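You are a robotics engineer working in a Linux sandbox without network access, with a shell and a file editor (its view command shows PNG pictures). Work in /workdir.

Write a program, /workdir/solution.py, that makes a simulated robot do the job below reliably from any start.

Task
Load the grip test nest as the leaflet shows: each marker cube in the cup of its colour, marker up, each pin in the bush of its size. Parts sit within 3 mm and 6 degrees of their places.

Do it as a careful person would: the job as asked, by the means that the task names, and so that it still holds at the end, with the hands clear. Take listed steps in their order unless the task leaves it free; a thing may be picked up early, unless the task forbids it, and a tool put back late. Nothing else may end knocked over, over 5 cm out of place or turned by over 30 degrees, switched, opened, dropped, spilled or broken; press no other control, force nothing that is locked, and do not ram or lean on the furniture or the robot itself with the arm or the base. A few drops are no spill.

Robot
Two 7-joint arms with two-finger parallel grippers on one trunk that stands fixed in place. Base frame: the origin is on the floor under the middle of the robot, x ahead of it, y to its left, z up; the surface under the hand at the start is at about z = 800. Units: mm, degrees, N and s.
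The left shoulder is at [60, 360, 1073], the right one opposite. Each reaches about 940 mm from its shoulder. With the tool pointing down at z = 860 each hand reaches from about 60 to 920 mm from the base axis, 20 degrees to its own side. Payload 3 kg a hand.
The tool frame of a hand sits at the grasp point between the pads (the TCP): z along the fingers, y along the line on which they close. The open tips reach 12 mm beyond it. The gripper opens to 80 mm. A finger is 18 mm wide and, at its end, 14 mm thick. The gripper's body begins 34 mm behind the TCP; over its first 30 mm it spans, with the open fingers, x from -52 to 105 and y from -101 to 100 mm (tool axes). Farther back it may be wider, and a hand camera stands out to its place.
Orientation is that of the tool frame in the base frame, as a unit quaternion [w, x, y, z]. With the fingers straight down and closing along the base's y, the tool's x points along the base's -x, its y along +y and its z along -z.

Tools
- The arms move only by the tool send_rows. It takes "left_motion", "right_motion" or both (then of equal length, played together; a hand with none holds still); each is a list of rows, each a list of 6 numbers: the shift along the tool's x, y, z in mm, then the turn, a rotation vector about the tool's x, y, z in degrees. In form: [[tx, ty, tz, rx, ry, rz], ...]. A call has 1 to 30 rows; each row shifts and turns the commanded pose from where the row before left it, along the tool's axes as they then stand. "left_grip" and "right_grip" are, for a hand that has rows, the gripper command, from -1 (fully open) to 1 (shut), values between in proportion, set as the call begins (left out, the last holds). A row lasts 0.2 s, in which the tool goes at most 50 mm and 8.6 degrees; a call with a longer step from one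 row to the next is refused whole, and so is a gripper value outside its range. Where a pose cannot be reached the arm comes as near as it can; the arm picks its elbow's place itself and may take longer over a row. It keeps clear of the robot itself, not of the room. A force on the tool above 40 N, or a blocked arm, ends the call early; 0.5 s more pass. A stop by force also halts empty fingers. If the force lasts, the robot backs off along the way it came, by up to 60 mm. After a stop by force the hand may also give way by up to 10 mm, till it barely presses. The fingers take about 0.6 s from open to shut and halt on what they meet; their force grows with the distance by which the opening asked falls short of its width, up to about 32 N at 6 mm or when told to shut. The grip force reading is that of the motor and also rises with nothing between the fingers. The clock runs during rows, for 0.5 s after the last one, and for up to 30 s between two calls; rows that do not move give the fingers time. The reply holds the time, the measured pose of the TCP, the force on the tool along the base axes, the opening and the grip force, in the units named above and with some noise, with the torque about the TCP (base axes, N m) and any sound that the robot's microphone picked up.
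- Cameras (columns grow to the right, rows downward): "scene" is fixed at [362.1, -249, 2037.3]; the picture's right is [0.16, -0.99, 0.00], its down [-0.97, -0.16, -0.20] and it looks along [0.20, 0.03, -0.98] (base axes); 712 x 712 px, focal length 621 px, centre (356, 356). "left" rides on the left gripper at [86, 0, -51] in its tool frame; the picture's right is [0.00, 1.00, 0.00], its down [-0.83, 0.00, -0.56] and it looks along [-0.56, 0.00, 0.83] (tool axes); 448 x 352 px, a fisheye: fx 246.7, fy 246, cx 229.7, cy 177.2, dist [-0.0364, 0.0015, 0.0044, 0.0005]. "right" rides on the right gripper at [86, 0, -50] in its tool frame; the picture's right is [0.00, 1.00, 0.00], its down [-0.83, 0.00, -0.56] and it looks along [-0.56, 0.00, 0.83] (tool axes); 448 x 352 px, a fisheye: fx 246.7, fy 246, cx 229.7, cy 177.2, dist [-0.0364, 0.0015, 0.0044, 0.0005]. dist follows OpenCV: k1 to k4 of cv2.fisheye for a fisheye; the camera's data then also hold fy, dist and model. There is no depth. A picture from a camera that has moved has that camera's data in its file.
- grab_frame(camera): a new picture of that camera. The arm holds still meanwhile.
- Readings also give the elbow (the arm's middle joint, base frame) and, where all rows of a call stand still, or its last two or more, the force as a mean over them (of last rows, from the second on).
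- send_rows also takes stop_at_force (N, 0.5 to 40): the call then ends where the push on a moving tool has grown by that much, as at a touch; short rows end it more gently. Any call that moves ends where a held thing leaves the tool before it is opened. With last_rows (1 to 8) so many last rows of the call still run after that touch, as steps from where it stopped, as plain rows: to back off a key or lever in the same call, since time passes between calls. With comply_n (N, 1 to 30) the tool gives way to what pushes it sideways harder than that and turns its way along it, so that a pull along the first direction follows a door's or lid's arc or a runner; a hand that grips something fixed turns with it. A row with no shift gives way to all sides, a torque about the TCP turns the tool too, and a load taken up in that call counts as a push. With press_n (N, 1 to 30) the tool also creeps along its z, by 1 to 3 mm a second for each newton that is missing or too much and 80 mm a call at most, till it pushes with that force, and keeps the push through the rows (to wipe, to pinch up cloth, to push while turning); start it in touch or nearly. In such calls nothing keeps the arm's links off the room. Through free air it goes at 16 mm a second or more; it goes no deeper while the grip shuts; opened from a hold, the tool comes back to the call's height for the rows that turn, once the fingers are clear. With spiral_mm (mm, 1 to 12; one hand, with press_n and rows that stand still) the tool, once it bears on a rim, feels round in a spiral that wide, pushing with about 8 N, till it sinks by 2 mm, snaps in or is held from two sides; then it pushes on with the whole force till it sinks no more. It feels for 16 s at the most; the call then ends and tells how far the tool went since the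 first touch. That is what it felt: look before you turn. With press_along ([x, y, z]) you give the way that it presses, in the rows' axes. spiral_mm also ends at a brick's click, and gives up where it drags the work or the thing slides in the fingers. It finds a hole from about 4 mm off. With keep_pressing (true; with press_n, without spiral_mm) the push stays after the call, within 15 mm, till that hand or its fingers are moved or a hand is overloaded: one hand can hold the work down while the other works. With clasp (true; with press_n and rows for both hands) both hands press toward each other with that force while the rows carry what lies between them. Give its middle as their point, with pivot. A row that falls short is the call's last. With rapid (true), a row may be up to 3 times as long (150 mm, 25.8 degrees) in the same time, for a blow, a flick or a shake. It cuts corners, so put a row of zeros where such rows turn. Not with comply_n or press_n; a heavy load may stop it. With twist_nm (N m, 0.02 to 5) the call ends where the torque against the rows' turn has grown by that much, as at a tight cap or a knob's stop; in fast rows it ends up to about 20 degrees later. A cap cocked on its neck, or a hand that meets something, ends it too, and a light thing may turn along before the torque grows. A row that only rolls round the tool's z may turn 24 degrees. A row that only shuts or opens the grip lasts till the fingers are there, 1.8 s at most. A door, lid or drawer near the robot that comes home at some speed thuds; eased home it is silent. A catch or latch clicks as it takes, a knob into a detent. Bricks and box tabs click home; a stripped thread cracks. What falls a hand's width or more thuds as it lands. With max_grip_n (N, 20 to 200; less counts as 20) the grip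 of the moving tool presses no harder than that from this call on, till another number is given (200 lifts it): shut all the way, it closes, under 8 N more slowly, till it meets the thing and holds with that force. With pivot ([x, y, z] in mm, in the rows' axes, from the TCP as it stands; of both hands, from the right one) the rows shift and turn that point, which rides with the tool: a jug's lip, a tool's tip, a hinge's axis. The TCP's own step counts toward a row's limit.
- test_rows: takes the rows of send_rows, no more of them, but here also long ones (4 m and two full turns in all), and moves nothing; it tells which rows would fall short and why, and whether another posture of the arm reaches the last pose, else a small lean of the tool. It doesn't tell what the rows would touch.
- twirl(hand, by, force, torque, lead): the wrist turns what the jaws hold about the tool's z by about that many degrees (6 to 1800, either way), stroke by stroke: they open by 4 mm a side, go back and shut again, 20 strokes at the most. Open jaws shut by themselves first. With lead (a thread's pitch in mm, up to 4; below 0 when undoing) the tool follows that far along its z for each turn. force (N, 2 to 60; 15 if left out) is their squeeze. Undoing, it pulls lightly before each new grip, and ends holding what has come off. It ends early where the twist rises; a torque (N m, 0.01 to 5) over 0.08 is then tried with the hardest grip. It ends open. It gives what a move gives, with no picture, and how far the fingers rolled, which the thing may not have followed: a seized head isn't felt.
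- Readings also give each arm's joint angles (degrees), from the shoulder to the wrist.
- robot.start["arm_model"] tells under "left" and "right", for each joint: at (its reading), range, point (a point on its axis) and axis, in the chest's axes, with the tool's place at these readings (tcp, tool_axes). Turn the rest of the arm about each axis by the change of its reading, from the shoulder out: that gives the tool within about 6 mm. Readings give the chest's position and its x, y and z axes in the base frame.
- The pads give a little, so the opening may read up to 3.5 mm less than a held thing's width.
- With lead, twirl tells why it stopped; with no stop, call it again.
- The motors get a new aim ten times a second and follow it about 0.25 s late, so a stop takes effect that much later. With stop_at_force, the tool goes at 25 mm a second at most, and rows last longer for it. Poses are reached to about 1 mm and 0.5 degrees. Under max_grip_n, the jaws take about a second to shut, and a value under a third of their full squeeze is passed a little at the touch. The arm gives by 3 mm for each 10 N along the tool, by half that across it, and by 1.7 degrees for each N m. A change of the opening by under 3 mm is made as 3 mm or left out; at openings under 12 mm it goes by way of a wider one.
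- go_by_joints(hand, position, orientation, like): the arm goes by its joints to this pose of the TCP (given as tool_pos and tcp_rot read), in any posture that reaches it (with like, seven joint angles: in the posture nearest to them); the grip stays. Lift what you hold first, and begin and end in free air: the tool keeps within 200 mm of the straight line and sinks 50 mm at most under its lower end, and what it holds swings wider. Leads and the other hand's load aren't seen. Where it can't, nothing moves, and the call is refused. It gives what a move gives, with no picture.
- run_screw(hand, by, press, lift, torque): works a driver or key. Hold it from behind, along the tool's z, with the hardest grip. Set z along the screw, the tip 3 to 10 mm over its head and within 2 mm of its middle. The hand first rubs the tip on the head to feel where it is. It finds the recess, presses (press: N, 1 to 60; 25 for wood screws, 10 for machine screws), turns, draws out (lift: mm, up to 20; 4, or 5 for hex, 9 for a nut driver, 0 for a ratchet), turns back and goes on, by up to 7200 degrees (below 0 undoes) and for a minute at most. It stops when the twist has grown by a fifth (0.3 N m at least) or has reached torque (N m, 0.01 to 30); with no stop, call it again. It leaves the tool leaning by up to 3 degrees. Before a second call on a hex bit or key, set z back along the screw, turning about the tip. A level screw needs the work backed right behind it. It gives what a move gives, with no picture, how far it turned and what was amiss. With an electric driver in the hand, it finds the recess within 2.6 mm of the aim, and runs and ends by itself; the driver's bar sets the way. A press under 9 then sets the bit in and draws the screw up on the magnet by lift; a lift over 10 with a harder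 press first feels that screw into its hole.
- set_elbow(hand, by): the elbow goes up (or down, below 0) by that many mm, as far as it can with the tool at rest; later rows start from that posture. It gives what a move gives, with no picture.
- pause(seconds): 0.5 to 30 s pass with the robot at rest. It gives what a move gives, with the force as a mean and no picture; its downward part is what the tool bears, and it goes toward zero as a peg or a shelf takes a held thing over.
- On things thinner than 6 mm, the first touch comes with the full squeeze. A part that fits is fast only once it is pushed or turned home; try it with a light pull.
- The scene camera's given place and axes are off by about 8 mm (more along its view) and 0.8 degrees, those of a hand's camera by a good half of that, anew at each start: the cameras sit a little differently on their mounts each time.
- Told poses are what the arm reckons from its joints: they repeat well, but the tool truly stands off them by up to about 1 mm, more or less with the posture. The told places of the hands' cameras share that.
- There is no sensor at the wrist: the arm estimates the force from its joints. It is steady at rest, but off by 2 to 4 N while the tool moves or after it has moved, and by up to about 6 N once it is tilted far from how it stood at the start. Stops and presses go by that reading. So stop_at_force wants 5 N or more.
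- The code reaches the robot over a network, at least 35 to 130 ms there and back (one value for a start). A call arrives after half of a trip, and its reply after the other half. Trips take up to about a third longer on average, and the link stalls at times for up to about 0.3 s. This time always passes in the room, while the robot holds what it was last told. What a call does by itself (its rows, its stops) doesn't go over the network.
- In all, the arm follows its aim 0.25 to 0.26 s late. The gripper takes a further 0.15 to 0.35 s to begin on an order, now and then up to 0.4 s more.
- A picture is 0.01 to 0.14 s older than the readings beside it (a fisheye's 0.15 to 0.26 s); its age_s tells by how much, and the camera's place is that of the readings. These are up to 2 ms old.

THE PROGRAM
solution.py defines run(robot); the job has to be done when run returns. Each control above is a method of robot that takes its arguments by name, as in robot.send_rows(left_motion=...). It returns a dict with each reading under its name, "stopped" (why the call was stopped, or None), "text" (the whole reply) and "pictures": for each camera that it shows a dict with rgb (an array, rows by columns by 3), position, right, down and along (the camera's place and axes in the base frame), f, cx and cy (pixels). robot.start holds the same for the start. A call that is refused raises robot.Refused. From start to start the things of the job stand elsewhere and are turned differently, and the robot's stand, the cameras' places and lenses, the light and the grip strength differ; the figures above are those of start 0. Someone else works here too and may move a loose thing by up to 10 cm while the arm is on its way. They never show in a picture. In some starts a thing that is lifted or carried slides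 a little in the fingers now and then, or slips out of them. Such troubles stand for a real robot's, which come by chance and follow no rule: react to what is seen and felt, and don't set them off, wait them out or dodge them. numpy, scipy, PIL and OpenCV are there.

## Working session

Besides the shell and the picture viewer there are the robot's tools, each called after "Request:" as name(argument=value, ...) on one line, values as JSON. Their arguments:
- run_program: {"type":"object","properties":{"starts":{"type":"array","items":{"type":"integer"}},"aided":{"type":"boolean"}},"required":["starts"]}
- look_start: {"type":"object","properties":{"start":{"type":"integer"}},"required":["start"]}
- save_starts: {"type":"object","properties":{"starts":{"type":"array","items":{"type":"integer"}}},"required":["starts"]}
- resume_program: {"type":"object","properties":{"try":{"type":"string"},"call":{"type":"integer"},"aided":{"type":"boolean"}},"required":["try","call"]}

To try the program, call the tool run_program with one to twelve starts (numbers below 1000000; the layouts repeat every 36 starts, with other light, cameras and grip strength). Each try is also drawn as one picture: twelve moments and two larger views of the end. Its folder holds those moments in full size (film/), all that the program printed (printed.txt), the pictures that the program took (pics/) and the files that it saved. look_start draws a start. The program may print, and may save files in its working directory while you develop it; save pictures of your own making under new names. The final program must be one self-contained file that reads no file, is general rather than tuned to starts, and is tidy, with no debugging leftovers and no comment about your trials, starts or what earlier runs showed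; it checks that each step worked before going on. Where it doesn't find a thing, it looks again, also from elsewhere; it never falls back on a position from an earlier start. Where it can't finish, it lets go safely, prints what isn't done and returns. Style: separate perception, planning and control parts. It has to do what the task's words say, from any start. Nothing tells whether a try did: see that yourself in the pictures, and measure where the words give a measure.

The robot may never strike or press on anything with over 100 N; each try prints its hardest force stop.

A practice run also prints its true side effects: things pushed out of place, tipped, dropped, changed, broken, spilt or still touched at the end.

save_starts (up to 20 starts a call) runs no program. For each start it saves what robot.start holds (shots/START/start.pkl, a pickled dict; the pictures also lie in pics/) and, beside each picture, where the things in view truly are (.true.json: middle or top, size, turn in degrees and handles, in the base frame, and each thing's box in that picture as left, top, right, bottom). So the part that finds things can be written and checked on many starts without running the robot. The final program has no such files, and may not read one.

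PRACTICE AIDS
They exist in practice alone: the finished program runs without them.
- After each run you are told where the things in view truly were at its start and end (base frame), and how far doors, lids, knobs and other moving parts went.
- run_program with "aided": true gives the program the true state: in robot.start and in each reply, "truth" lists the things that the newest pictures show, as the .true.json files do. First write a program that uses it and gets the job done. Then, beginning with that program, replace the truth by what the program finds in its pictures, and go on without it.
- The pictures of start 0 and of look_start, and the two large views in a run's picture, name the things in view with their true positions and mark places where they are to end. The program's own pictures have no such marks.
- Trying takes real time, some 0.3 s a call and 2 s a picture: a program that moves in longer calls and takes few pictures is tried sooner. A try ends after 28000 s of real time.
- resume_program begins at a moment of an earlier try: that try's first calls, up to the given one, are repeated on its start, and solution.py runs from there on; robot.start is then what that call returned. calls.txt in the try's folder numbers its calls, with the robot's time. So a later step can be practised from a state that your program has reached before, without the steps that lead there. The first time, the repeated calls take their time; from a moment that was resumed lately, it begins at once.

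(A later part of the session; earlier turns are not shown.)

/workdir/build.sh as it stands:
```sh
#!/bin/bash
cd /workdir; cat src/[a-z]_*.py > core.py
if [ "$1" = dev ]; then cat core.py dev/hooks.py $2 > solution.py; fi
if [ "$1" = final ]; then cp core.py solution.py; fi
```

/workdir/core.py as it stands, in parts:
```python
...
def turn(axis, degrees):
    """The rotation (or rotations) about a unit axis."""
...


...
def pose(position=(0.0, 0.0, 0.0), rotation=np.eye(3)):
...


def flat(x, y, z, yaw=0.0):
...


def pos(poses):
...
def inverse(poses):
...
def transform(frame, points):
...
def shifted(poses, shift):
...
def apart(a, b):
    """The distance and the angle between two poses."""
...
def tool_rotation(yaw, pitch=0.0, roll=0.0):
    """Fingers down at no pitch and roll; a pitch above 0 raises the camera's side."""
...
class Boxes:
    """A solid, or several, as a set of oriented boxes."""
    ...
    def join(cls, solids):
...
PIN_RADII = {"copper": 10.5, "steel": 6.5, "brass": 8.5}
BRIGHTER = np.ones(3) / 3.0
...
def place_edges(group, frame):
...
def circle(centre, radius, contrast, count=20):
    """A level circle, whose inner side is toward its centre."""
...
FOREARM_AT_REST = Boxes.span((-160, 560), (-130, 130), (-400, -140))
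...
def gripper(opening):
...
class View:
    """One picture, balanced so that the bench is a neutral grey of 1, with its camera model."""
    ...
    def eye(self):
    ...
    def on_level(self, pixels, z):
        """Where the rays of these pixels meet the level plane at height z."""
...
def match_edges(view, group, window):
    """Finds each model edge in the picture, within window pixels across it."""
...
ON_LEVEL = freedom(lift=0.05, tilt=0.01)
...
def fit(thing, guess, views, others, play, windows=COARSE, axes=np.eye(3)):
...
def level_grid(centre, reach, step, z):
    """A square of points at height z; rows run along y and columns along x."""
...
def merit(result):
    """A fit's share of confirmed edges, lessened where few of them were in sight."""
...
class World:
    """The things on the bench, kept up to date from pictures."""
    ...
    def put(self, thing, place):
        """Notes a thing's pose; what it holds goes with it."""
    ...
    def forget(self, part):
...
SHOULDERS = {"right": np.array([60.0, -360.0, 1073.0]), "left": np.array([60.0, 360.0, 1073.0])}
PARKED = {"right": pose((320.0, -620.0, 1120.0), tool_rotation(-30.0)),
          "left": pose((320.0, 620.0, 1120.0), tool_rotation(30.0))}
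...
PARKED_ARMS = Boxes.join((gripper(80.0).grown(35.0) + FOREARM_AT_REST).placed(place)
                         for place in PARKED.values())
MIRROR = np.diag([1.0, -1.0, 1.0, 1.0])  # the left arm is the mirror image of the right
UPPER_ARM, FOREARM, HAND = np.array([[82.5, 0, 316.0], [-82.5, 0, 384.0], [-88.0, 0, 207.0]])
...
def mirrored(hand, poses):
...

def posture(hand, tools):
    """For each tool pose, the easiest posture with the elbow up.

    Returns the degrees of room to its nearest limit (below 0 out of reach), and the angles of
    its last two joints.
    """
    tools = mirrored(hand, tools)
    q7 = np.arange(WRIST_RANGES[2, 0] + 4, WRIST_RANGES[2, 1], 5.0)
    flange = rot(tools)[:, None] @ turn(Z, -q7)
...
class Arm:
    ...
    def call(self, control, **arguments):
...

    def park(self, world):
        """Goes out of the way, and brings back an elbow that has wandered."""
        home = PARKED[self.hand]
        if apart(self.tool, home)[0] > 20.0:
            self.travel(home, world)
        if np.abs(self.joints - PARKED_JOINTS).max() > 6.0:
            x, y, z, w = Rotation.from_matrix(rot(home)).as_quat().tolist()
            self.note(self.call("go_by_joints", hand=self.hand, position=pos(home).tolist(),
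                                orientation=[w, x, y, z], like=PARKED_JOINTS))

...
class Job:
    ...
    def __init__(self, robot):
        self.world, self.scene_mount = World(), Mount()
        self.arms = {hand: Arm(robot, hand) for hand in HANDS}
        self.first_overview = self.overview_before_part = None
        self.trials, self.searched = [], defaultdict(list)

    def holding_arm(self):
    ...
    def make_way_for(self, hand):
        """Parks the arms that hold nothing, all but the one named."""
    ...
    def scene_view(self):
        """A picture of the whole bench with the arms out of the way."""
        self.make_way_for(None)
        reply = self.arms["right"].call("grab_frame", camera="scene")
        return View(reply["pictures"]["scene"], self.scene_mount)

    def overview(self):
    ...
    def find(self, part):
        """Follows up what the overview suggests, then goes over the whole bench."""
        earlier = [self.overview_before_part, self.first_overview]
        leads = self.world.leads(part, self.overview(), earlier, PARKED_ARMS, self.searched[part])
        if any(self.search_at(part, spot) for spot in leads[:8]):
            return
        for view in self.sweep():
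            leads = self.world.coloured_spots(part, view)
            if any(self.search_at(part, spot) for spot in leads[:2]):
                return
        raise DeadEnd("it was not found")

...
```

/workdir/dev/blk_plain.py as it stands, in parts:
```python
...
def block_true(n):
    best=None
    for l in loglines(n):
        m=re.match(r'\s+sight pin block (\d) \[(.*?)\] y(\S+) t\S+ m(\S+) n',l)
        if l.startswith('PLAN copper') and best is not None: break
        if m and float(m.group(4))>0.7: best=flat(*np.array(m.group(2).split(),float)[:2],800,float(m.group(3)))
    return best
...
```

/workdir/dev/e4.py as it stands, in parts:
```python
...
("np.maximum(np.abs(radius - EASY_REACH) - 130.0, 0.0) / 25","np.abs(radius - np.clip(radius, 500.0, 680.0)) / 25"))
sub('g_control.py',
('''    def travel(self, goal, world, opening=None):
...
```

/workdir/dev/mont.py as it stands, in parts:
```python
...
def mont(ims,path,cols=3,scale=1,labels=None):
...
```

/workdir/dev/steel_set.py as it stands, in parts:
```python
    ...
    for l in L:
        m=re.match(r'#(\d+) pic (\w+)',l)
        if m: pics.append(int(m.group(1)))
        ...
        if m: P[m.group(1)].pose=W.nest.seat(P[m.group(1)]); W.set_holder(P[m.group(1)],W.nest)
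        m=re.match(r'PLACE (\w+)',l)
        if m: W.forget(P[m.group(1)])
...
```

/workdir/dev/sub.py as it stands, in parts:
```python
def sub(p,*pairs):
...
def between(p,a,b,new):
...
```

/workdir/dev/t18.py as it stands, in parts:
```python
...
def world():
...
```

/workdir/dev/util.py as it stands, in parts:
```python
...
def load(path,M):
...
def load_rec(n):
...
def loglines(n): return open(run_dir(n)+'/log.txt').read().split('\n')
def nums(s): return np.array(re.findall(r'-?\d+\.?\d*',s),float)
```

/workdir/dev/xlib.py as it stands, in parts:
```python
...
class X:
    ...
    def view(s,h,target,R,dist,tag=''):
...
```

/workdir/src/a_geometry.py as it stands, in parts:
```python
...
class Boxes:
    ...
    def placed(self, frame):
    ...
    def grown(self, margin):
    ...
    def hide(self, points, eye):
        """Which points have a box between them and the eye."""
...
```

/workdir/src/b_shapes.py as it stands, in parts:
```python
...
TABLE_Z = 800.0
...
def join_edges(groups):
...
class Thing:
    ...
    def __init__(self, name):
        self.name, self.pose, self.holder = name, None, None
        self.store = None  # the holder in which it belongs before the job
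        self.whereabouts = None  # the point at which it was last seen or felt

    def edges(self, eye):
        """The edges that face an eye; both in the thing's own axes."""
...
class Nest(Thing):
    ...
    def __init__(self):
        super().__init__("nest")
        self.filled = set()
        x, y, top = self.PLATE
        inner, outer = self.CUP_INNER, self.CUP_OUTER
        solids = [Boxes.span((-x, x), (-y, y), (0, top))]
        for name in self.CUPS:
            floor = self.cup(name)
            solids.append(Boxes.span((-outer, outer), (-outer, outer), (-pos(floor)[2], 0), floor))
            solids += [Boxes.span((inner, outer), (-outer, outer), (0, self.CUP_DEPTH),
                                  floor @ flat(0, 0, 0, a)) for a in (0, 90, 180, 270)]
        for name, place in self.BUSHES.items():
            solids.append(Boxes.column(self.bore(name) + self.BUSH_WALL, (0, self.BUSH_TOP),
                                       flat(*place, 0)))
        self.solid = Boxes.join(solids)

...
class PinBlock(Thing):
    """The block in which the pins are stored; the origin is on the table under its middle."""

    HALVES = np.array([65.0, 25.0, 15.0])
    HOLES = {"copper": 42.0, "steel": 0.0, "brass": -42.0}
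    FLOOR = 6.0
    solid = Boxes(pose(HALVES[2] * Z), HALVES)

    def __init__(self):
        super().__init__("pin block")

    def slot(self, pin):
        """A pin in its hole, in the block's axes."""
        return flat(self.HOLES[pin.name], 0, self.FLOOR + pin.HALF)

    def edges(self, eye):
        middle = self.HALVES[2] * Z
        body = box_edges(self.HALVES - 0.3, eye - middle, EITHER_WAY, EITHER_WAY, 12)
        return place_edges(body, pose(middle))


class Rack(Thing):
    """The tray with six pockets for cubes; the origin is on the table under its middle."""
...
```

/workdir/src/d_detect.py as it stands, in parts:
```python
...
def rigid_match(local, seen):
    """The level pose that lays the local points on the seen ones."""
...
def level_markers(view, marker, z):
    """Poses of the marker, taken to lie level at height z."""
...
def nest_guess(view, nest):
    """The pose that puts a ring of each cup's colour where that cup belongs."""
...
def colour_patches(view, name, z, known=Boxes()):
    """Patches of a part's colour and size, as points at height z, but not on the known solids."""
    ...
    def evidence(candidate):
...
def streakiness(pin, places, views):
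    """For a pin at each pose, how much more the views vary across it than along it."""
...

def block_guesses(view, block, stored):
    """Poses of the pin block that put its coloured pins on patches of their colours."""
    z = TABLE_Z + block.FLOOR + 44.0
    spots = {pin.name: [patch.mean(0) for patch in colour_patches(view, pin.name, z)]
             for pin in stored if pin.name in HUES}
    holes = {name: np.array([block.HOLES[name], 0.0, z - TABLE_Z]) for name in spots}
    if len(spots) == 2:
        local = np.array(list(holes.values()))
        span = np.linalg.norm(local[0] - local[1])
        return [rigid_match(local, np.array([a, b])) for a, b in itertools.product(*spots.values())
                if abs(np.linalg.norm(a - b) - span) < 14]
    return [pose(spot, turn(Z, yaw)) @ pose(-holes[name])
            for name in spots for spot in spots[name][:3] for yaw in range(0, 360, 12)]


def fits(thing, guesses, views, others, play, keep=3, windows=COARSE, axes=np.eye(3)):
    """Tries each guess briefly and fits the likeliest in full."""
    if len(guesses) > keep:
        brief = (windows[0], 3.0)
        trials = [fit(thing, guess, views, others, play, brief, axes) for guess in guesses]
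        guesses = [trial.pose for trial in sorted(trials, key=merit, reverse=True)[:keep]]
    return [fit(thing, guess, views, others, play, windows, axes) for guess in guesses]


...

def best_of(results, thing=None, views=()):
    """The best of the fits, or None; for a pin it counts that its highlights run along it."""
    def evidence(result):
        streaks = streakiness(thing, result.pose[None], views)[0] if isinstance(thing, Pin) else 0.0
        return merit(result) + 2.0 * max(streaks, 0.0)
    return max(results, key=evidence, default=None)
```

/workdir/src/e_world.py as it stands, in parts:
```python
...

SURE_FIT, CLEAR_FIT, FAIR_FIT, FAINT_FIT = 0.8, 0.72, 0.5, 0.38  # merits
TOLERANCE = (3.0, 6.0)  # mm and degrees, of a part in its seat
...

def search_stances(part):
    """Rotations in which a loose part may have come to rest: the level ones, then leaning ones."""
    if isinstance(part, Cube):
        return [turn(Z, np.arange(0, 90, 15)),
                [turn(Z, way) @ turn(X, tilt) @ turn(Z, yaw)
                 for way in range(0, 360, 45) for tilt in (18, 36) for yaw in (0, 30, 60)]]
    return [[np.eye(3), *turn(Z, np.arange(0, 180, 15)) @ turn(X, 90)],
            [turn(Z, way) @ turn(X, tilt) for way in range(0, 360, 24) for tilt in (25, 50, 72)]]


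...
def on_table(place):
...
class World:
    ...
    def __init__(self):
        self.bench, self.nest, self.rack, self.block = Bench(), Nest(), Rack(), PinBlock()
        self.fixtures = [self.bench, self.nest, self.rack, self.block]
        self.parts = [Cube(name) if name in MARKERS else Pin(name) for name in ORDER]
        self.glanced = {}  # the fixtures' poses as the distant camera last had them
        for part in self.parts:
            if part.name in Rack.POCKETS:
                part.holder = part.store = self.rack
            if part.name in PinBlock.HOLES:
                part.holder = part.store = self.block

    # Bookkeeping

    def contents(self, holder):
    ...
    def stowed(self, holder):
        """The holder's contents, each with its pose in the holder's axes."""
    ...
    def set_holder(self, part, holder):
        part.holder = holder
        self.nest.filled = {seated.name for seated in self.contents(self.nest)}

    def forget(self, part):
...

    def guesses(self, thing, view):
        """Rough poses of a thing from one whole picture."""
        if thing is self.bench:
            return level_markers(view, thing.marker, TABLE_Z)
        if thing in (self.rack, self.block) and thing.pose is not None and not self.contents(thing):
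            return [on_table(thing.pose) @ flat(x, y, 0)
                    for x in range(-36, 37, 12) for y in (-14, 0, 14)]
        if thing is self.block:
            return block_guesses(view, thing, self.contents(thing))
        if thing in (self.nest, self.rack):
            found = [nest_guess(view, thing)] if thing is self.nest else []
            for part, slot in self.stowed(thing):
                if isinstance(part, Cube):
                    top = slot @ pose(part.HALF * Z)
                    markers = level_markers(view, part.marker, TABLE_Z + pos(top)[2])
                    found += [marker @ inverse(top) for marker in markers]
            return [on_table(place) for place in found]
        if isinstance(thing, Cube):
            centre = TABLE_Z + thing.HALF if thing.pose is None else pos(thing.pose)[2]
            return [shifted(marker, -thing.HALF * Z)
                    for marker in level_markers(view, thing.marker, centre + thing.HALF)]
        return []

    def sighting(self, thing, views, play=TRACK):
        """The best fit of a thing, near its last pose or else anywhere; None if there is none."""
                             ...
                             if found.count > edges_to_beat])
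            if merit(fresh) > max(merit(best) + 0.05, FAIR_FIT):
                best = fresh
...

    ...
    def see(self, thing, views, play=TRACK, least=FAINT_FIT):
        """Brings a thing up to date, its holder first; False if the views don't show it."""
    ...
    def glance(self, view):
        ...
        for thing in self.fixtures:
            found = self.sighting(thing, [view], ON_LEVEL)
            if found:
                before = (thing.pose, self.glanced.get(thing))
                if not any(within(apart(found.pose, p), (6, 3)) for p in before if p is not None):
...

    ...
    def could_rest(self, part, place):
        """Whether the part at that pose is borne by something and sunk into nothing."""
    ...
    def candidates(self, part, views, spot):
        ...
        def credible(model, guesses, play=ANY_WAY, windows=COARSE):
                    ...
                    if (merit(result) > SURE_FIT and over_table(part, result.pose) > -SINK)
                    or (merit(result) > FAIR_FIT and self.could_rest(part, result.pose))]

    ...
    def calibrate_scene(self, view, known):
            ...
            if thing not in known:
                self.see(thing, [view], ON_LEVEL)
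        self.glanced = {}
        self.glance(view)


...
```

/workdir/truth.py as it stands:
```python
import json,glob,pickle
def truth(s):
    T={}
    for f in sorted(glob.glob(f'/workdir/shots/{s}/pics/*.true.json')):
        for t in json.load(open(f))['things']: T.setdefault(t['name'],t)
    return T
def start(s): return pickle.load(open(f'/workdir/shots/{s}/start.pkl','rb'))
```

```bash
cd /workdir/dev && cat > holes.py <<'E'
from util import *
D=pickle.load(open('/tmp/steel.pkl','rb'))
for i in (1,2,3,5,6,8,32):
    n,k,W,vs,spot,txt=D[i]; B=W.block
    for v in vs: v.image=v.image.astype(np.float32)
    f=fit(B,B.pose,vs,Boxes(),ON_LEVEL); out=[]
    for name in ('copper','steel'):
        es=[];ws=[]
        for v in vs:
            g=place_edges(circle(np.array([B.HOLES[name],0,30.]),PIN_RADII[name]+0.8,-BRIGHTER),f.pose); m=match_edges(v,g,3.)
            r=np.linalg.norm(transform(inverse(f.pose),v.on_level(m.pixels,830.))[:,:2]-(B.HOLES[name],0),axis=1); es+=list(r); ws+=list(m.weights)
        out.append('%s r %.2f (%.2f) w %.2f n%d'%(name,np.median(es)-PIN_RADII[name],np.std(es),np.mean(ws),len(es)))
    print(i,'%.2f'%merit(f),out)
E
python holes.py
```

```text
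1 0.69 ['copper r 0.59 (0.60) w 1.00 n60', 'steel r 0.98 (1.30) w 0.90 n45']
2 0.78 ['copper r 0.47 (0.82) w 0.99 n58', 'steel r 0.72 (1.02) w 0.86 n47']
3 0.76 ['copper r 0.48 (0.30) w 0.98 n56', 'steel r 0.78 (1.01) w 0.88 n47']
5 0.75 ['copper r 0.69 (0.51) w 1.00 n60', 'steel r 0.50 (0.52) w 1.00 n60']
6 0.70 ['copper r 0.57 (0.58) w 1.00 n60', 'steel r 0.60 (0.47) w 1.00 n60']
8 0.77 ['copper r 0.47 (0.53) w 1.00 n60', 'steel r 0.51 (0.47) w 1.00 n60']
32 0.77 ['copper r 0.47 (0.52) w 1.00 n57', 'steel r 0.99 (0.77) w 0.85 n52']
```

```bash
cd /workdir && cp -r src src_v6 && cat dev/sub.py && cat > /tmp/ed.py <<'E'
import sys; sys.path.insert(0,'/workdir/dev')
from sub import *
B,D,W='/workdir/src/b_shapes.py','/workdir/src/d_detect.py','/workdir/src/e_world.py'
sub(B,('''        self.whereabouts = None  # the point at which it was last seen or felt
''','''        self.whereabouts = None  # the point at which it was last seen or felt
        self.filled = set()  # the names of the parts that it holds
'''),
('''        super().__init__("nest")
        self.filled = set()
''','''        super().__init__("nest")
'''),
('''    FLOOR = 6.0
    solid = Boxes(pose(HALVES[2] * Z), HALVES)''','''    FLOOR, HOLE_PLAY = 6.0, 0.55
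    solid = Boxes(pose(HALVES[2] * Z), HALVES)'''),
('''        return place_edges(body, pose(middle))

''','''        holes = [circle(2 * middle + x * X, PIN_RADII[name] + self.HOLE_PLAY, -BRIGHTER)
                 for name, x in self.HOLES.items() if name not in self.filled]
        return join_edges([place_edges(body, pose(middle)), *holes])

'''))
between(D,'def block_guesses','def fits(','''def block_guesses(view, block):
    """Poses of the pin block that put its coloured pins on patches of their colours.

    A single pin will only do in a hand's view, and near where the block has stood.
    """
    names, z = ("copper", "brass"), TABLE_Z + block.FLOOR + 44.0
    holes = np.array([(block.HOLES[name], 0.0, z - TABLE_Z) for name in names])
    spots = [[patch.mean(0) for patch in colour_patches(view, name, z)] for name in names]
    if block.filled.issuperset(names):
        return [rigid_match(holes, np.array([a, b])) for a, b in itertools.product(*spots)
                if abs(np.linalg.norm(a - b) - np.ptp(holes[:, 0])) < 14]
    if view.tool is None:
        return []
    return [pose(spot, turn(Z, yaw)) @ pose(-hole) for hole, patches in zip(holes, spots)
            for spot in patches if np.linalg.norm(spot - pos(block.pose)) < 170.0
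            for yaw in range(0, 360, 12)]


''')
s=open(D).read(); s=s[:s.index('def best_of')]+'''def evidence(result, thing, views):
    """A fit's merit; for a pin it also counts whether highlights run along it in some view."""
    if result is None or not isinstance(thing, Pin):
        return merit(result)
    return merit(result) + 2.0 * max(streakiness(thing, result.pose[None], [v])[0] for v in views)


def best_of(results, thing=None, views=()):
    """The best of the fits, or None."""
    return max(results, key=lambda result: evidence(result, thing, views), default=None)
'''
open(D,'w').write(s)
sub(W,('''SURE_FIT, CLEAR_FIT, FAIR_FIT, FAINT_FIT = 0.8, 0.72, 0.5, 0.38  # merits''','''SURE_FIT, CLEAR_FIT, GOOD_FIT, FAIR_FIT, FAINT_FIT = 0.8, 0.72, 0.6, 0.5, 0.38  # merits'''),
('''def search_stances(part):''','''def convincing(result, thing, views):
    """Whether a fit can stand by itself; the plain shapes of pins and block also fit clutter."""
    bar = GOOD_FIT if isinstance(thing, (Pin, PinBlock)) else FAIR_FIT
    return merit(result) > FAIR_FIT and evidence(result, thing, views) > bar


def search_stances(part):'''),
('''            if part.name in Rack.POCKETS:
                part.holder = part.store = self.rack
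            if part.name in PinBlock.HOLES:
                part.holder = part.store = self.block
''','''            if part.name in Rack.POCKETS:
                part.store = self.rack
            if part.name in PinBlock.HOLES:
                part.store = self.block
            self.set_holder(part, part.store)
'''),
('''        self.nest.filled = {seated.name for seated in self.contents(self.nest)}
''','''        for fixture in self.fixtures:
            fixture.filled = {held.name for held in self.contents(fixture)}
'''),
('''            if merit(fresh) > max(merit(best) + 0.05, FAIR_FIT):''','''            if convincing(fresh, thing, views) and merit(fresh) > merit(best) + 0.05:'''),
('''            found = self.sighting(thing, [view], ON_LEVEL)
            if found:
                before''','''            found = self.sighting(thing, [view], ON_LEVEL)
            if convincing(found, thing, [view]):
                before'''),
('''                    or (merit(result) > FAIR_FIT and self.could_rest(part, result.pose))]''','''                    or (convincing(result, part, views) and self.could_rest(part, result.pose))]'''),
('''                self.see(thing, [view], ON_LEVEL)
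        self.glanced = {}''','''                self.see(thing, [view], ON_LEVEL, GOOD_FIT)
        self.glanced = {}'''))
between(W,'    def guesses(self','    def sighting(','''    def guesses(self, thing, view):
        """Rough poses of a thing from one whole picture."""
        if isinstance(thing, Cube):
            centre = TABLE_Z + thing.HALF if thing.pose is None else pos(thing.pose)[2]
            return [shifted(marker, -thing.HALF * Z)
                    for marker in level_markers(view, thing.marker, centre + thing.HALF)]
        found = []
        if thing is self.bench:
            found = level_markers(view, thing.marker, TABLE_Z)
        if thing is self.nest:
            found = [nest_guess(view, thing)]
        if thing is self.block:
            found = block_guesses(view, thing)
        for part, slot in self.stowed(thing):
            if isinstance(part, Cube):
                top = slot @ pose(part.HALF * Z)
                markers = level_markers(view, part.marker, TABLE_Z + pos(top)[2])
                found += [marker @ inverse(top) for marker in markers]
        if thing in (self.rack, self.block) and not thing.filled:  # it may have been nudged
            found += [thing.pose @ flat(x, y, 0) for x in range(-36, 37, 12) for y in (-14, 0, 14)]
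        return [on_table(place) for place in found]

''')
E
python /tmp/ed.py && ./build.sh none && diff -r src src_v6 | grep -c '^[<>]'; grep -n "filled" src/*.py
```

```text
def sub(p,*pairs):
    p='/workdir/src/'+p; s=open(p).read()
    for a,b in pairs:
        assert s.count(a)==1,(p,s.count(a),a); s=s.replace(a,b)
    open(p,'w').write(s)
def between(p,a,b,new):
    p='/workdir/src/'+p; s=open(p).read(); i=s.index(a); j=s.index(b,i) if b else len(s)
    open(p,'w').write(s[:i]+new+s[j:])
src/b_shapes.py:209:        self.filled = set()
src/b_shapes.py:254:            if name not in self.filled:
src/b_shapes.py:266:        return join_edges(groups[:1] if name in self.filled else groups)
src/e_world.py:102:        self.nest.filled = {seated.name for seated in self.contents(self.nest)}
src/f_plan.py:422:    height = LOOSE_HEIGHT if world.nest.filled else 54.0Traceback (most recent call last):
  File "/tmp/ed.py", line 4, in <module>
    sub(B,('''        self.whereabouts = None  # the point at which it was last seen or felt
    ~~~^^^^^^^^^^^^^^^^^^^^^^^^^^^^^^^^^^^^^^^^^^^^^^^^^^^^^^^^^^^^^^^^^^^^^^^^^^^^^^^^^^^^^
    ''','''        self.whereabouts = None  # the point at which it was last seen or felt
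    ^^^^^^^^^^^^^^^^^^^^^^^^^^^^^^^^^^^^^^^^^^^^^^^^^^^^^^^^^^^^^^^^^^^^^^^^^^^^^^^^^^^^^
    ...<14 lines>...
    
    
    '''))
    ^^^^^
  File "/workdir/dev/sub.py", line 2, in sub
    p='/workdir/src/'+p; s=open(p).read()
                           ~~~~^^^
FileNotFoundError: [Errno 2] No such file or directory: '/workdir/src//workdir/src/b_shapes.py'
```

```bash
cd /workdir && sed -i "s#'/workdir/src/\([a-z_]*.py\)'#'\1'#g; s#s=open(D).read()#s=open('/workdir/src/'+D).read()#; s#open(D,'w')#open('/workdir/src/'+D,'w')#" /tmp/ed.py && python /tmp/ed.py && ./build.sh none && diff -r src src_v6 | grep -c '^[<>]'; awk 'length>100' core.py; cat > dev/blk_track.py <<'E'
"""Tracked merits of the block in the views at which the run looked at it."""
from util import *
for a in sys.argv[1:]:
    n=tuple(map(int,a.split(':'))); V,M=load_rec(n); W=World(); P={p.name:p for p in W.parts}; pics=[]; out=[]; true=None
    for l in loglines(n):
        m=re.match(r'#(\d+) pic (\w+)',l)
        if m: pics.append(int(m.group(1)))
        m=re.match(r'PLACE (\w+)',l)
        if m: W.forget(P[m.group(1)])
        m=re.match(r'\s+sight pin block (\d) \[(.*?)\] y(\S+) t\S+ m(\S+) n',l)
        if m and pics[-1]<75 and float(m.group(4))>0.7: true=flat(*nums(m.group(2))[:2],800,float(m.group(3)))
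        elif m and true is not None and V[pics[-1]].cam!='scene' and len(out)<6:
            vs=[V[k] for k in pics[-int(m.group(1)):]]
            W.put(W.block,true); f=W.sighting(W.block,vs)
            W.put(W.block,true@flat(50,60,0,25)); g=W.sighting(W.block,vs)
            out.append('%d/%s old %s new %.2f(%.0f,%.0f) moved %.2f%s'%(len(W.block.filled),m.group(1),m.group(4),merit(f),*(apart(f.pose,true) if f else (0,0)),merit(g),'(%.0f,%.0f)'%apart(g.pose,true) if g else ''))
    print(a,' | '.join(out),flush=True)
E
cd dev; export OMP_NUM_THREADS=1 OPENBLAS_NUM_THREADS=1; (timeout 550 python blk_track.py 23:25 22:17 23:12 17:2 22:4 14:110 8:5 > /tmp/a.txt &) ; timeout 550 python blk_track.py 10:108 9:106 23:1 22:8 19:21 21:26; sleep 25; cat /tmp/a.txt
```

```text
106
10:108 3/3 old 0.78 new 0.88(7,2) moved 0.87(7,2) | 3/1 old 0.79 new 0.76(6,2) moved 0.79(6,2) | 2/1 old 0.87 new 0.78(6,2) moved 0.88(6,2) | 1/1 old 0.82 new 0.85(8,2) moved 0.85(7,2)
9:106 3/1 old 0.70 new 0.70(12,1) moved 0.71(12,0) | 3/1 old 0.79 new 0.68(11,0) moved 0.69(11,0) | 2/1 old 0.82 new 0.73(11,1) moved 0.74(11,1) | 2/1 old 0.80 new 0.83(11,1) moved 0.82(11,1) | 1/1 old 0.78 new 0.80(10,1) moved 0.78(10,1) | 1/1 old 0.75 new 0.82(10,1) moved 0.82(10,1)
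23:1 3/3 old 0.69 new 0.70(1,0) moved 0.71(1,0) | 3/1 old 0.78 new 0.79(3,0) moved 0.81(3,0) | 2/1 old 0.76 new 0.84(3,0) moved 0.84(3,1) | 1/1 old 0.81 new 0.85(2,1) moved 0.87(2,0)
22:8 3/1 old 0.74 new 0.72(1,0) moved 0.74(1,0) | 2/1 old 0.79 new 0.84(1,0) moved 0.79(2,0) | 1/1 old 0.87 new 0.88(2,0) moved 0.87(2,0)
19:21 3/1 old 0.84 new 0.84(2,0) moved 0.81(2,0) | 2/1 old 0.82 new 0.84(3,0) moved 0.82(3,0) | 1/1 old 0.83 new 0.82(2,0) moved 0.82(2,0)
21:26 3/1 old 0.80 new 0.76(1,1) moved 0.79(1,1) | 2/3 old 0.79 new 0.82(1,0) moved 0.84(1,0) | 2/3 old 0.75 new 0.80(1,0) moved 0.81(2,0) | 2/1 old 0.78 new 0.82(2,0) moved 0.85(2,0) | 1/1 old 0.82 new 0.84(2,0) moved 0.82(2,0)
23:25 3/1 old 0.60 new 0.62(5,0) moved 0.61(5,0) | 2/3 old 0.88 new 0.83(7,2) moved 0.72(5,0) | 2/3 old 0.52 new 0.73(15,10) moved 0.00 | 2/1 old 0.51 new 0.00(0,0) moved 0.00
22:17 3/1 old 0.81 new 0.78(3,1) moved 0.77(2,1) | 2/1 old 0.79 new 0.77(2,1) moved 0.79(2,1) | 2/3 old 0.82 new 0.83(2,1) moved 0.81(2,1) | 2/1 old 0.79 new 0.80(2,1) moved 0.78(2,1) | 1/1 old 0.71 new 0.78(1,1) moved 0.80(1,1) | 1/1 old 0.56 new 0.88(1,0) moved 0.88(2,0)
23:12 3/1 old 0.82 new 0.81(3,0) moved 0.78(3,0) | 2/1 old 0.85 new 0.84(3,0) moved 0.82(3,1) | 1/1 old 0.83 new 0.88(3,1) moved 0.90(3,1) | 0/3 old 0.81 new 0.83(4,1) moved 0.00 | 0/3 old 0.81 new 0.90(4,1) moved 0.00
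17:2 3/1 old 0.72 new 0.70(1,0) moved 0.67(2,0) | 2/1 old 0.75 new 0.76(2,0) moved 0.78(2,1) | 1/1 old 0.80 new 0.88(1,1) moved 0.85(1,1)
22:4 3/1 old 0.74 new 0.79(2,0) moved 0.72(2,0) | 2/1 old 0.87 new 0.89(2,0) moved 0.89(2,0) | 1/1 old 0.85 new 0.81(2,0) moved 0.81(2,0)
14:110 3/1 old 0.82 new 0.83(2,0) moved 0.81(2,0) | 2/1 old 0.86 new 0.85(2,1) moved 0.88(2,1) | 1/1 old 0.79 new 0.83(2,0) moved 0.84(2,1) | 1/3 old 0.79 new 0.86(2,1) moved 0.90(2,1) | 1/1 old 0.70 new 0.84(2,0) moved 0.85(2,1)
```

```bash
cd /workdir && cat src/a_geometry.py | sed -n 1,200p | grep -n "def \|^class " ; cat > dev/hid.py <<'E'
from util import *
import json
cams={}
for n in range(36): cams[n]=np.array(start(n)['pictures']['scene']['position'])
for f in sorted(glob.glob('/workdir/runs/*/pics/000_scene.json')):
    n=int(f.split('start')[1].split('/')[0])
    if n>100: cams[n]=np.array(json.load(open(f))['position'])
G=np.array([(x,y,806.) for x in range(400,921,20) for y in range(-560,421,20)])
body=gripper(80.0).grown(10.0)+FOREARM_AT_REST
S=SHOULDERS['right']
def swung(a): return pose(S,turn(Z,a))@pose(-S)@PARKED['right']
angles=(-50,-25,0,80,90,100,110)
print(angles,[pos(swung(a)).round().tolist() for a in angles])
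for n,c in cams.items():
    h=[body.placed(swung(a)).hide(G,c).mean() for a in angles]; l=body.placed(PARKED['left']).hide(G,c).mean()
    if h[2]>0.02 or l>0.02: print(n,c.round(),np.round(h,2),'left %.2f'%l)
E
cd dev; python hid.py
```

```text
26:def unit(v):
30:def wrap(degrees):
34:def turn(axis, degrees):
41:def turn_onto(a, b):
46:def from_rotvec(degrees):
50:def to_rotvec(rotation):
54:def pose(position=(0.0, 0.0, 0.0), rotation=np.eye(3)):
61:def flat(x, y, z, yaw=0.0):
65:def pos(poses):
69:def rot(poses):
73:def inverse(poses):
78:def transform(frame, points):
82:def shifted(poses, shift):
86:def bearing(vectors):
90:def yaw_of(poses):
94:def angle_between(a, b):
98:def apart(a, b):
103:def tool_rotation(yaw, pitch=0.0, roll=0.0):
108:def tool_angles(rotation):
114:class Boxes:
117:    def __init__(self, frames=(), halves=()):
122:    def span(cls, xs, ys, zs, frame=np.eye(4)):
127:    def column(cls, radius, zs, frame=np.eye(4)):
134:    def join(cls, solids):
139:    def __add__(self, other):
142:    def placed(self, frame):
145:    def grown(self, margin):
148:    def local(self, points):
152:    def distance(self, points):
157:    def hide(self, points, eye):
166:    def clearance(self, poses, others, limit=30.0):
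178:    def gap(self, place, others):
182:def box_gap(half_a, half_b, b_in_a):
(-50, -25, 0, 80, 90, 100, 110) [[28.0, -726.0, 1120.0], [186.0, -706.0, 1120.0], [320.0, -620.0, 1120.0], [361.0, -149.0, 1120.0], [320.0, -100.0, 1120.0], [271.0, -59.0, 1120.0], [215.0, -27.0, 1120.0]]
2 [  -34. -1222.  2316.] [0.   0.29 0.67 0.26 0.17 0.12 0.15] left 0.00
6 [ 438. -572. 1920.] [0.   0.   0.02 0.2  0.08 0.01 0.  ] left 0.00
12 [  432. -1101.  1622.] [0.   0.   0.29 0.01 0.   0.   0.  ] left 0.00
14 [ 439. -987. 1685.] [0.   0.   0.39 0.04 0.   0.   0.  ] left 0.00
15 [ 395. -962. 1744.] [0.   0.   0.55 0.07 0.02 0.   0.  ] left 0.00
18 [  249. -1181.  1477.] [0.   0.24 0.39 0.   0.   0.   0.  ] left 0.00
21 [ 367. -754. 1815.] [0.   0.   0.43 0.15 0.06 0.01 0.  ] left 0.00
22 [  396. -1092.  1616.] [0.   0.   0.38 0.02 0.   0.   0.  ] left 0.00
23 [  440. -1151.  1526.] [0.   0.   0.15 0.   0.   0.   0.  ] left 0.00
24 [   -8. -1300.  1666.] [0.27 0.7  0.68 0.03 0.03 0.06 0.08] left 0.00
25 [ -11. -985. 1542.] [0.95 1.   0.84 0.16 0.18 0.26 0.3 ] left 0.00
103 [  448. -1080.  1738.] [0.   0.   0.32 0.03 0.   0.   0.  ] left 0.00
104 [ 214. -514. 2306.] [0.   0.   0.04 0.39 0.26 0.13 0.03] left 0.00
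108 [  41. -873. 1659.] [0.74 1.   1.   0.27 0.21 0.36 0.47] left 0.00
113 [ 236. -910. 1545.] [0.   0.89 0.98 0.05 0.01 0.   0.  ] left 0.00
```

```bash
cd /workdir && grep -n "PARKED" src/*.py dev/*.py | grep -v "^dev/t_\|^dev/hid" ; cat > /tmp/ed.py <<'E'
import sys; sys.path.insert(0,'/workdir/dev')
from sub import *
P,C='f_plan.py','g_control.py'
between(P,'PARKED = {','MIRROR =','''PARKED = pose((260.0, -260.0, 47.0), tool_rotation(-30.0))  # the right hand, from its shoulder
PARKED_JOINTS = np.array([-18.0, -37.0, -23.0, 144.0, -14.0, 72.0, -2.0])
''')
sub(P,('''def posture(hand, tools):''','''def parking(hand, swing=0.0):
    """The tool pose and the joint angles of an arm at rest, swung inward by so many degrees."""
    tool = pose(SHOULDERS["right"], turn(Z, swing)) @ PARKED
    return mirrored(hand, tool), PARKED_JOINTS + swing * np.eye(7)[0]


def parked_arms(swing):
    """The room that both arms take up at rest, the right one swung inward."""
    arm = gripper(80.0).grown(35.0) + FOREARM_AT_REST
    return arm.placed(parking("left")[0]) + arm.placed(parking("right", swing)[0])


def swing_out_of_sight(eye):
    """The swing of the right arm that leaves an eye the better view of the bench."""
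    bench = level_grid((660.0, -70.0), 400.0, 40.0, TABLE_Z).reshape(-1, 3)
    outer, inner = (parked_arms(swing).hide(bench, eye).mean() for swing in (0.0, 90.0))
    return 90.0 if inner < outer - 0.1 else 0.0


def posture(hand, tools):'''))
sub(C,('''    def park(self, world):
        """Goes out of the way, and brings back an elbow that has wandered."""
        home = PARKED[self.hand]
''','''    def park(self, world, swing=0.0):
        """Goes out of the way, and brings back an elbow that has wandered."""
        home, joints = parking(self.hand, swing)
'''),
('np.abs(self.joints - PARKED_JOINTS)','np.abs(self.joints - joints)'),
('like=PARKED_JOINTS))','like=joints.tolist()))'),
('''        self.first_overview = self.overview_before_part = None
''','''        self.swing = swing_out_of_sight(np.array(robot.start["pictures"]["scene"]["position"]))
        self.first_overview = self.overview_before_part = None
'''),
('''        self.make_way_for(None)
        reply = self.arms["right"].call("grab_frame", camera="scene")
        return View(reply["pictures"]["scene"], self.scene_mount)
''','''        right = self.arms["right"]
        self.make_way_for("right")
        if not self.holding_arm():
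            right.park(self.world, self.swing)
        return View(right.call("grab_frame", camera="scene")["pictures"]["scene"], self.scene_mount)
'''),
('''        earlier = [self.overview_before_part, self.first_overview]
        leads = self.world.leads(part, self.overview(), earlier, PARKED_ARMS, self.searched[part])
''','''        earlier, arms = [self.overview_before_part, self.first_overview], parked_arms(self.swing)
        leads = self.world.leads(part, self.overview(), earlier, arms, self.searched[part])
'''))
E
python /tmp/ed.py && ./build.sh dev && awk 'length>100' core.py; cd dev; python - <<'E'
from util import *
import json
cams={}
for n in range(36): cams[n]=np.array(start(n)['pictures']['scene']['position'])
print([n for n,c in cams.items() if swing_out_of_sight(c)])
print(parking('left')[0].round(2),parking('right',90.))
E
```

```text
src/f_plan.py:7:PARKED = {"right": pose((320.0, -620.0, 1120.0), tool_rotation(-30.0)),
src/f_plan.py:9:PARKED_JOINTS = [-18.0, -37.0, -23.0, 144.0, -14.0, 72.0, -2.0]
src/f_plan.py:10:PARKED_ARMS = Boxes.join((gripper(80.0).grown(35.0) + FOREARM_AT_REST).placed(place)
src/f_plan.py:11:                         for place in PARKED.values())
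src/g_control.py:130:        home = PARKED[self.hand]
src/g_control.py:133:        if np.abs(self.joints - PARKED_JOINTS).max() > 6.0:
src/g_control.py:136:                                orientation=[w, x, y, z], like=PARKED_JOINTS))
src/g_control.py:295:        leads = self.world.leads(part, self.overview(), earlier, PARKED_ARMS, self.searched[part])
dev/e1.py:7:("PARKED_ARMS, self.searched)","PARKED_ARMS, self.searched[part])"),
dev/t1.py:62:sub('f_plan.py',('''MIRROR = np.diag''','''PARKED_ARMS = Boxes.join((gripper(80.0).grown(35.0) + FOREARM_AT_REST).placed(PARKED[h]) for h in HANDS)
dev/t1.py:137:('earlier, self.searched)','earlier, PARKED_ARMS, self.searched)'),
[2, 12, 14, 15, 18, 19, 21, 22, 23, 24, 25]
[[  -0.87   -0.5     0.    320.  ]
 [  -0.5     0.87    0.    620.  ]
 [   0.      0.     -1.   1120.  ]
 [   0.      0.      0.      1.  ]] (array([[  -0.5 ,   -0.87,    0.  ,  320.  ],
       [  -0.87,    0.5 ,    0.  , -100.  ],
       [   0.  ,    0.  ,   -1.  , 1120.  ],
       [   0.  ,    0.  ,    0.  ,    1.  ]]), array([ 72., -37., -23., 144., -14.,  72.,  -2.]))
```

Request:
run_program(starts=[113,25,24])

```text
start 113: the program ran to its end; ended at 584 s after 329 calls; force stops 0; side effects: none; picture: runs/025_start113/film.png
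truly, at the start (base frame, mm): grip test nest middle [667.0, -203.0, 827.0], turned -82.0 degrees; blue marker cube middle [757.0, -695.0, 819.0], turned -93.0 degrees; green marker cube middle [729.0, 83.0, 827.0], turned -85.0 degrees; orange marker cube middle [794.0, 89.0, 827.0], turned -85.0 degrees; red marker cube middle [723.0, 149.0, 827.0], turned -86.0 degrees; yellow marker cube middle [789.0, 155.0, 827.0], turned -86.0 degrees; copper pin middle [737.0, 288.0, 836.0], turned -115.0 degrees; steel pin middle [755.0, 326.0, 836.0], turned -115.0 degrees; brass pin middle [773.0, 364.0, 836.0], turned -115.0 degrees; chequered calibration board middle [605.0, 335.0, 807.0], turned -86.0 degrees; pin block middle [755.0, 326.0, 815.0], turned -115.0 degrees; parts scale tare button middle [564.0, 485.0, 819.0], slid to -0.0 (shut 0.0, open 2.0); parts scale middle [650.0, 540.0, 809.0], turned -90.0 degrees; blank sheet middle [692.0, -228.0, 800.0], its own corners [[543.0, -123.0, 800.0], [543.0, -333.0, 800.0], [840.0, -333.0, 800.0], [840.0, -123.0, 800.0]], 100% lying open; cube rack middle [761.0, 86.0, 811.0], turned -85.0 degrees; red stop button middle [935.0, 245.0, 870.0], slid to 0.0 (shut 0.0, open 8.0)
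truly, at the end (base frame, mm): grip test nest middle [667.0, -203.0, 827.0], turned -83.0 degrees; blue marker cube middle [641.0, -207.0, 861.0], turned -38.0 degrees; green marker cube middle [574.0, -153.0, 831.0], turned -68.0 degrees; orange marker cube middle [588.0, -275.0, 831.0], turned -113.0 degrees; red marker cube middle [709.0, -260.0, 845.0], turned -83.0 degrees; yellow marker cube middle [696.0, -139.0, 845.0], turned -53.0 degrees; copper pin middle [762.0, -132.0, 838.0], turned 172.0 degrees; steel pin middle [768.0, -191.0, 838.0], turned 157.0 degrees; brass pin middle [776.0, -251.0, 838.0], turned 173.0 degrees
truly, parts that move: parts scale tare button slides from 0 (shut) to 2 (open) mm: -0 at the start, -0 to -0 on the way, -0 at the end; red stop button slides from 0 (shut) to 8 (open) mm: 0 at the start, 0 to 0 on the way, 0 at the end; clamp wheel turns from 0 (shut) to 360 (open) degrees: 350 at the start, 350 to 350 on the way, 350 at the end; console power switch turns from -12 (shut) to 12 (open) degrees: 12 at the start, 12 to 12 on the way, 12 at the end; scan button slides from 0 (shut) to 3 (open) mm: -0 at the start, -0 to -0 on the way, -0 at the end; calibrate button slides from 0 (shut) to 3 (open) mm: -0 at the start, -0 to -0 on the way, -0 at the end; clear button slides from 0 (shut) to 3 (open) mm: -0 at the start, -0 to -0 on the way, -0 at the end; camera dial turns from -45 (shut) to 45 (open) degrees: -45 at the start, -45 to -45 on the way, -45 at the end
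All parts are in the nest.

start 25: the program ran to its end; ended at 471 s after 254 calls; force stops 0; side effects: none; picture: runs/025_start25/film.png
truly, at the start (base frame, mm): grip test nest middle [603.0, -403.0, 827.0], turned -111.0 degrees; blue marker cube middle [707.0, -895.0, 819.0], turned -93.0 degrees; green marker cube middle [607.0, -87.0, 827.0], turned -107.0 degrees; orange marker cube middle [670.0, -107.0, 827.0], turned -107.0 degrees; red marker cube middle [627.0, -24.0, 827.0], turned -108.0 degrees; yellow marker cube middle [690.0, -44.0, 827.0], turned -108.0 degrees; copper pin middle [770.0, 146.0, 836.0], turned -87.0 degrees; steel pin middle [768.0, 188.0, 836.0], turned -87.0 degrees; brass pin middle [765.0, 230.0, 836.0], turned -87.0 degrees; chequered calibration board middle [555.0, 135.0, 807.0], turned -86.0 degrees; parts scale tare button middle [514.0, 285.0, 819.0], slid to -0.0 (shut 0.0, open 2.0); blank sheet middle [642.0, -428.0, 800.0], its own corners [[493.0, -323.0, 800.0], [493.0, -533.0, 800.0], [790.0, -533.0, 800.0], [790.0, -323.0, 800.0]], 100% lying open; pin block middle [768.0, 188.0, 815.0], turned -87.0 degrees; parts scale middle [600.0, 340.0, 809.0], turned -90.0 degrees; cube rack middle [639.0, -97.0, 811.0], turned -107.0 degrees; red stop button middle [885.0, 45.0, 870.0], slid to 0.0 (shut 0.0, open 8.0)
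truly, at the end (base frame, mm): grip test nest middle [604.0, -402.0, 827.0], turned -111.0 degrees; blue marker cube middle [580.0, -392.0, 861.0], turned -66.0 degrees; green marker cube middle [544.0, -313.0, 831.0], turned -96.0 degrees; orange marker cube middle [502.0, -427.0, 831.0], turned -141.0 degrees; red marker cube middle [616.0, -471.0, 845.0], turned -111.0 degrees; yellow marker cube middle [659.0, -357.0, 845.0], turned -81.0 degrees; copper pin middle [721.0, -382.0, 838.0], turned 38.0 degrees; steel pin middle [700.0, -438.0, 838.0], turned -6.0 degrees; brass pin middle [678.0, -494.0, 838.0], turned -159.0 degrees
truly, parts that move: parts scale tare button slides from 0 (shut) to 2 (open) mm: -0 at the start, -0 to -0 on the way, -0 at the end; red stop button slides from 0 (shut) to 8 (open) mm: 0 at the start, 0 to 0 on the way, 0 at the end; clamp wheel turns from 0 (shut) to 360 (open) degrees: 350 at the start, 350 to 350 on the way, 350 at the end; console power switch turns from -12 (shut) to 12 (open) degrees: 12 at the start, 12 to 12 on the way, 12 at the end; clear button slides from 0 (shut) to 3 (open) mm: -0 at the start, -0 to -0 on the way, -0 at the end; calibrate button slides from 0 (shut) to 3 (open) mm: -0 at the start, -0 to -0 on the way, -0 at the end; scan button slides from 0 (shut) to 3 (open) mm: -0 at the start, -0 to -0 on the way, -0 at the end; camera dial turns from -45 (shut) to 45 (open) degrees: -45 at the start, -45 to -45 on the way, -45 at the end
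All parts are in the nest.

start 24: the program ran to its end; ended at 501 s after 266 calls; force stops 0; side effects: none; picture: runs/025_start24/film.png
truly, at the start (base frame, mm): grip test nest middle [651.0, -261.0, 827.0], turned -85.0 degrees; blue marker cube middle [707.0, -745.0, 819.0], turned -93.0 degrees; green marker cube middle [528.0, -14.0, 827.0], turned -63.0 degrees; orange marker cube middle [586.0, 16.0, 827.0], turned -63.0 degrees; red marker cube middle [497.0, 45.0, 827.0], turned -64.0 degrees; yellow marker cube middle [556.0, 75.0, 827.0], turned -64.0 degrees; copper pin middle [804.0, 294.0, 836.0], turned -67.0 degrees; steel pin middle [788.0, 333.0, 836.0], turned -67.0 degrees; brass pin middle [772.0, 371.0, 836.0], turned -67.0 degrees; chequered calibration board middle [555.0, 285.0, 807.0], turned -86.0 degrees; parts scale tare button middle [514.0, 435.0, 819.0], slid to -0.0 (shut 0.0, open 2.0); blank sheet middle [642.0, -278.0, 800.0], its own corners [[493.0, -173.0, 800.0], [493.0, -383.0, 800.0], [790.0, -383.0, 800.0], [790.0, -173.0, 800.0]], 100% lying open; parts scale middle [600.0, 490.0, 809.0], turned -90.0 degrees; cube rack middle [557.0, 1.0, 811.0], turned -63.0 degrees; pin block middle [788.0, 333.0, 815.0], turned -67.0 degrees
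truly, at the end (base frame, mm): grip test nest middle [650.0, -259.0, 827.0], turned -84.0 degrees; blue marker cube middle [624.0, -261.0, 861.0], turned -39.0 degrees; green marker cube middle [556.0, -207.0, 831.0], turned -69.0 degrees; orange marker cube middle [570.0, -328.0, 831.0], turned -114.0 degrees; red marker cube middle [691.0, -316.0, 845.0], turned -84.0 degrees; yellow marker cube middle [679.0, -195.0, 845.0], turned -54.0 degrees; copper pin middle [745.0, -188.0, 838.0], turned -53.0 degrees; steel pin middle [752.0, -248.0, 838.0], turned -114.0 degrees; brass pin middle [758.0, -308.0, 838.0], turned -145.0 degrees; parts scale middle [600.0, 490.0, 809.0], turned -90.0 degrees
truly, parts that move: parts scale tare button slides from 0 (shut) to 2 (open) mm: -0 at the start, -0 to -0 on the way, -0 at the end; console power switch turns from -12 (shut) to 12 (open) degrees: 12 at the start, 12 to 12 on the way, 12 at the end; clear button slides from 0 (shut) to 3 (open) mm: -0 at the start, -0 to -0 on the way, -0 at the end; calibrate button slides from 0 (shut) to 3 (open) mm: -0 at the start, -0 to -0 on the way, -0 at the end; scan button slides from 0 (shut) to 3 (open) mm: -0 at the start, -0 to -0 on the way, -0 at the end; red stop button slides from 0 (shut) to 8 (open) mm: 0 at the start, 0 to 0 on the way, 0 at the end; clamp wheel turns from 0 (shut) to 360 (open) degrees: 350 at the start, 350 to 350 on the way, 350 at the end; camera dial turns from -45 (shut) to 45 (open) degrees: -45 at the start, -45 to -45 on the way, -45 at the end
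All parts are in the nest.
```

```bash
cd /workdir/dev && cat > l4.py <<'E'
from util import *
ims=[]
for s in (113,25,24):
    fs=sorted(glob.glob('/workdir/runs/025_start%d/pics/*_scene.png'%s),key=lambda f:int(os.path.basename(f).split('_')[0]))
    ims.append(cv2.imread(fs[-2])[:,:,::-1])
mont(ims,'/workdir/v/a.png',cols=3,scale=0.85)
E
python l4.py; cd ..; python dev/summary.py 025 v 2>/dev/null | cut -c1-250 | head -30; grep -h "sight pin block 1" runs/025_start25/log.txt | cut -c1-75 | head -8; grep -B2 "pic scene" runs/025_start25/log.txt | grep "^#.* r " | cut -c1-140 | head -12
```

```text
025_start113 maxF 5 press 0 spirals 0 nest [] | scene d {'nest': [0.0, -1.0, -1.0], 'rack': [0.0, -0.0, 0.0], 'pin b': [-1.0, -2.0, 0.0]}
/025_start24 maxF 5 press 0 spirals 0 nest [] | scene d {'nest': [-1.0, 2.0, 1.0], 'rack': [-0.0, -0.0, 0.0], 'pin b': [-1.0, -1.0, -0.0]}
/025_start25 maxF 5 press 0 spirals 0 nest [] | scene d {'nest': [1.0, 1.0, 0.0], 'rack': [-0.0, -0.0, 0.0], 'pin b': [1.0, 2.0, 0.0]}
   sight pin block 1 [783.79 200.97 800.  ] y-86.3 t0.0 m0.93 n167  0.3s
   sight pin block 1 [766.73 183.89 800.  ] y-87.1 t0.0 m0.93 n199 d [-17.0
   sight pin block 1 [766.61 183.62 800.  ] y-87.1 t0.0 m0.93 n196 d [-0.12
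   sight pin block 1 [766.7  183.82 800.  ] y-87.1 t0.0 m0.94 n196 d [-0.03
   sight pin block 1 [766.59 183.67 800.  ] y-87.0 t0.0 m0.92 n173 d [-0.14
   sight pin block 1 [766.69 183.7  800.  ] y-87.1 t0.0 m0.93 n197 d [-0.04
   sight pin block 1 [766.86 183.87 800.  ] y-87.1 t0.0 m0.93 n182 d [ 0.13
   sight pin block 1 [766.58 183.58 800.  ] y-87.1 t0.0 m0.94 n202 d [-0.14
#4 7s r 12 [319.7, -100.0, 1120.2] [59.7 -0.1  0.1] w 80.0 F [-0.6, -0.1, -1.8] q [ 28 -36  15 144   9  71 -23]   
#5 9s r 0 [319.9, -100.3, 1119.9] [60.1 -0.1  0.1] w 80.0 F [-0.5, -0.4, 0.1] q [ 72 -38 -23 144 -14  72  -2] ['hand', 'position', 'orientat
#50 76s r 15 [317.1, -99.6, 1122.5] [60.5 -0.1  0.1] w 80.0 F [-0.6, -0.1, -0.7] q [ 29 -36  14 144   9  71 -23]   
#51 78s r 0 [320.4, -99.8, 1119.8] [59.7 -0.1 -0.1] w 80.0 F [-2.1, -0.1, -0.3] q [ 72 -37 -23 144 -14  72  -2] ['hand', 'position', 'orient
#73 120s r 13 [319.7, -99.9, 1119.3] [60.   0.3  0.2] w 49.5 F [0.2, -1.3, -2.1] q [ 83 -41 -32 143 -21  74   4]   
#74 121s r 0 [320.2, -99.9, 1119.7] [60.   0.1  0.1] w 49.5 F [-2.7, -1.9, -1.8] q [ 72 -37 -23 144 -14  72  -2] ['hand', 'position', 'orien
#96 160s r 14 [319.3, -101.1, 1120.4] [60.1  0.  -0.2] w 50.3 F [-0.8, -1.0, -0.6] q [ 60 -35 -13 144  -8  71  -8]   
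#97 161s r 0 [320.0, -99.9, 1119.9] [60.1  0.  -0.2] w 50.3 F [-0.2, -1.9, -0.2] q [ 72 -37 -23 144 -14  72  -2] ['hand', 'position', 'orien
#116 198s r 15 [318.7, -101.0, 1120.3] [59.9 -0.4 -0. ] w 49.5 F [0.5, -1.6, -1.7] q [ 58 -36 -11 145  -6  70  -9]   
#117 199s r 0 [320.5, -100.9, 1119.4] [59.9 -0.  -0.3] w 49.5 F [-0.5, -2.1, -1.1] q [ 72 -37 -23 144 -14  72  -2] ['hand', 'position', 'ori
#138 236s r 12 [319.9, -100.6, 1120.8] [60.  -0.4 -0. ] w 50.3 F [0.1, -1.2, -1.6] q [ 60 -35 -12 144  -8  70  -8]   
#139 237s r 0 [320.0, -100.0, 1120.0] [59.9  0.1 -0.2] w 50.3 F [-1.3, -1.2, -2.1] q [ 72 -37 -23 144 -14  72  -2] ['hand', 'position', 'ori
```

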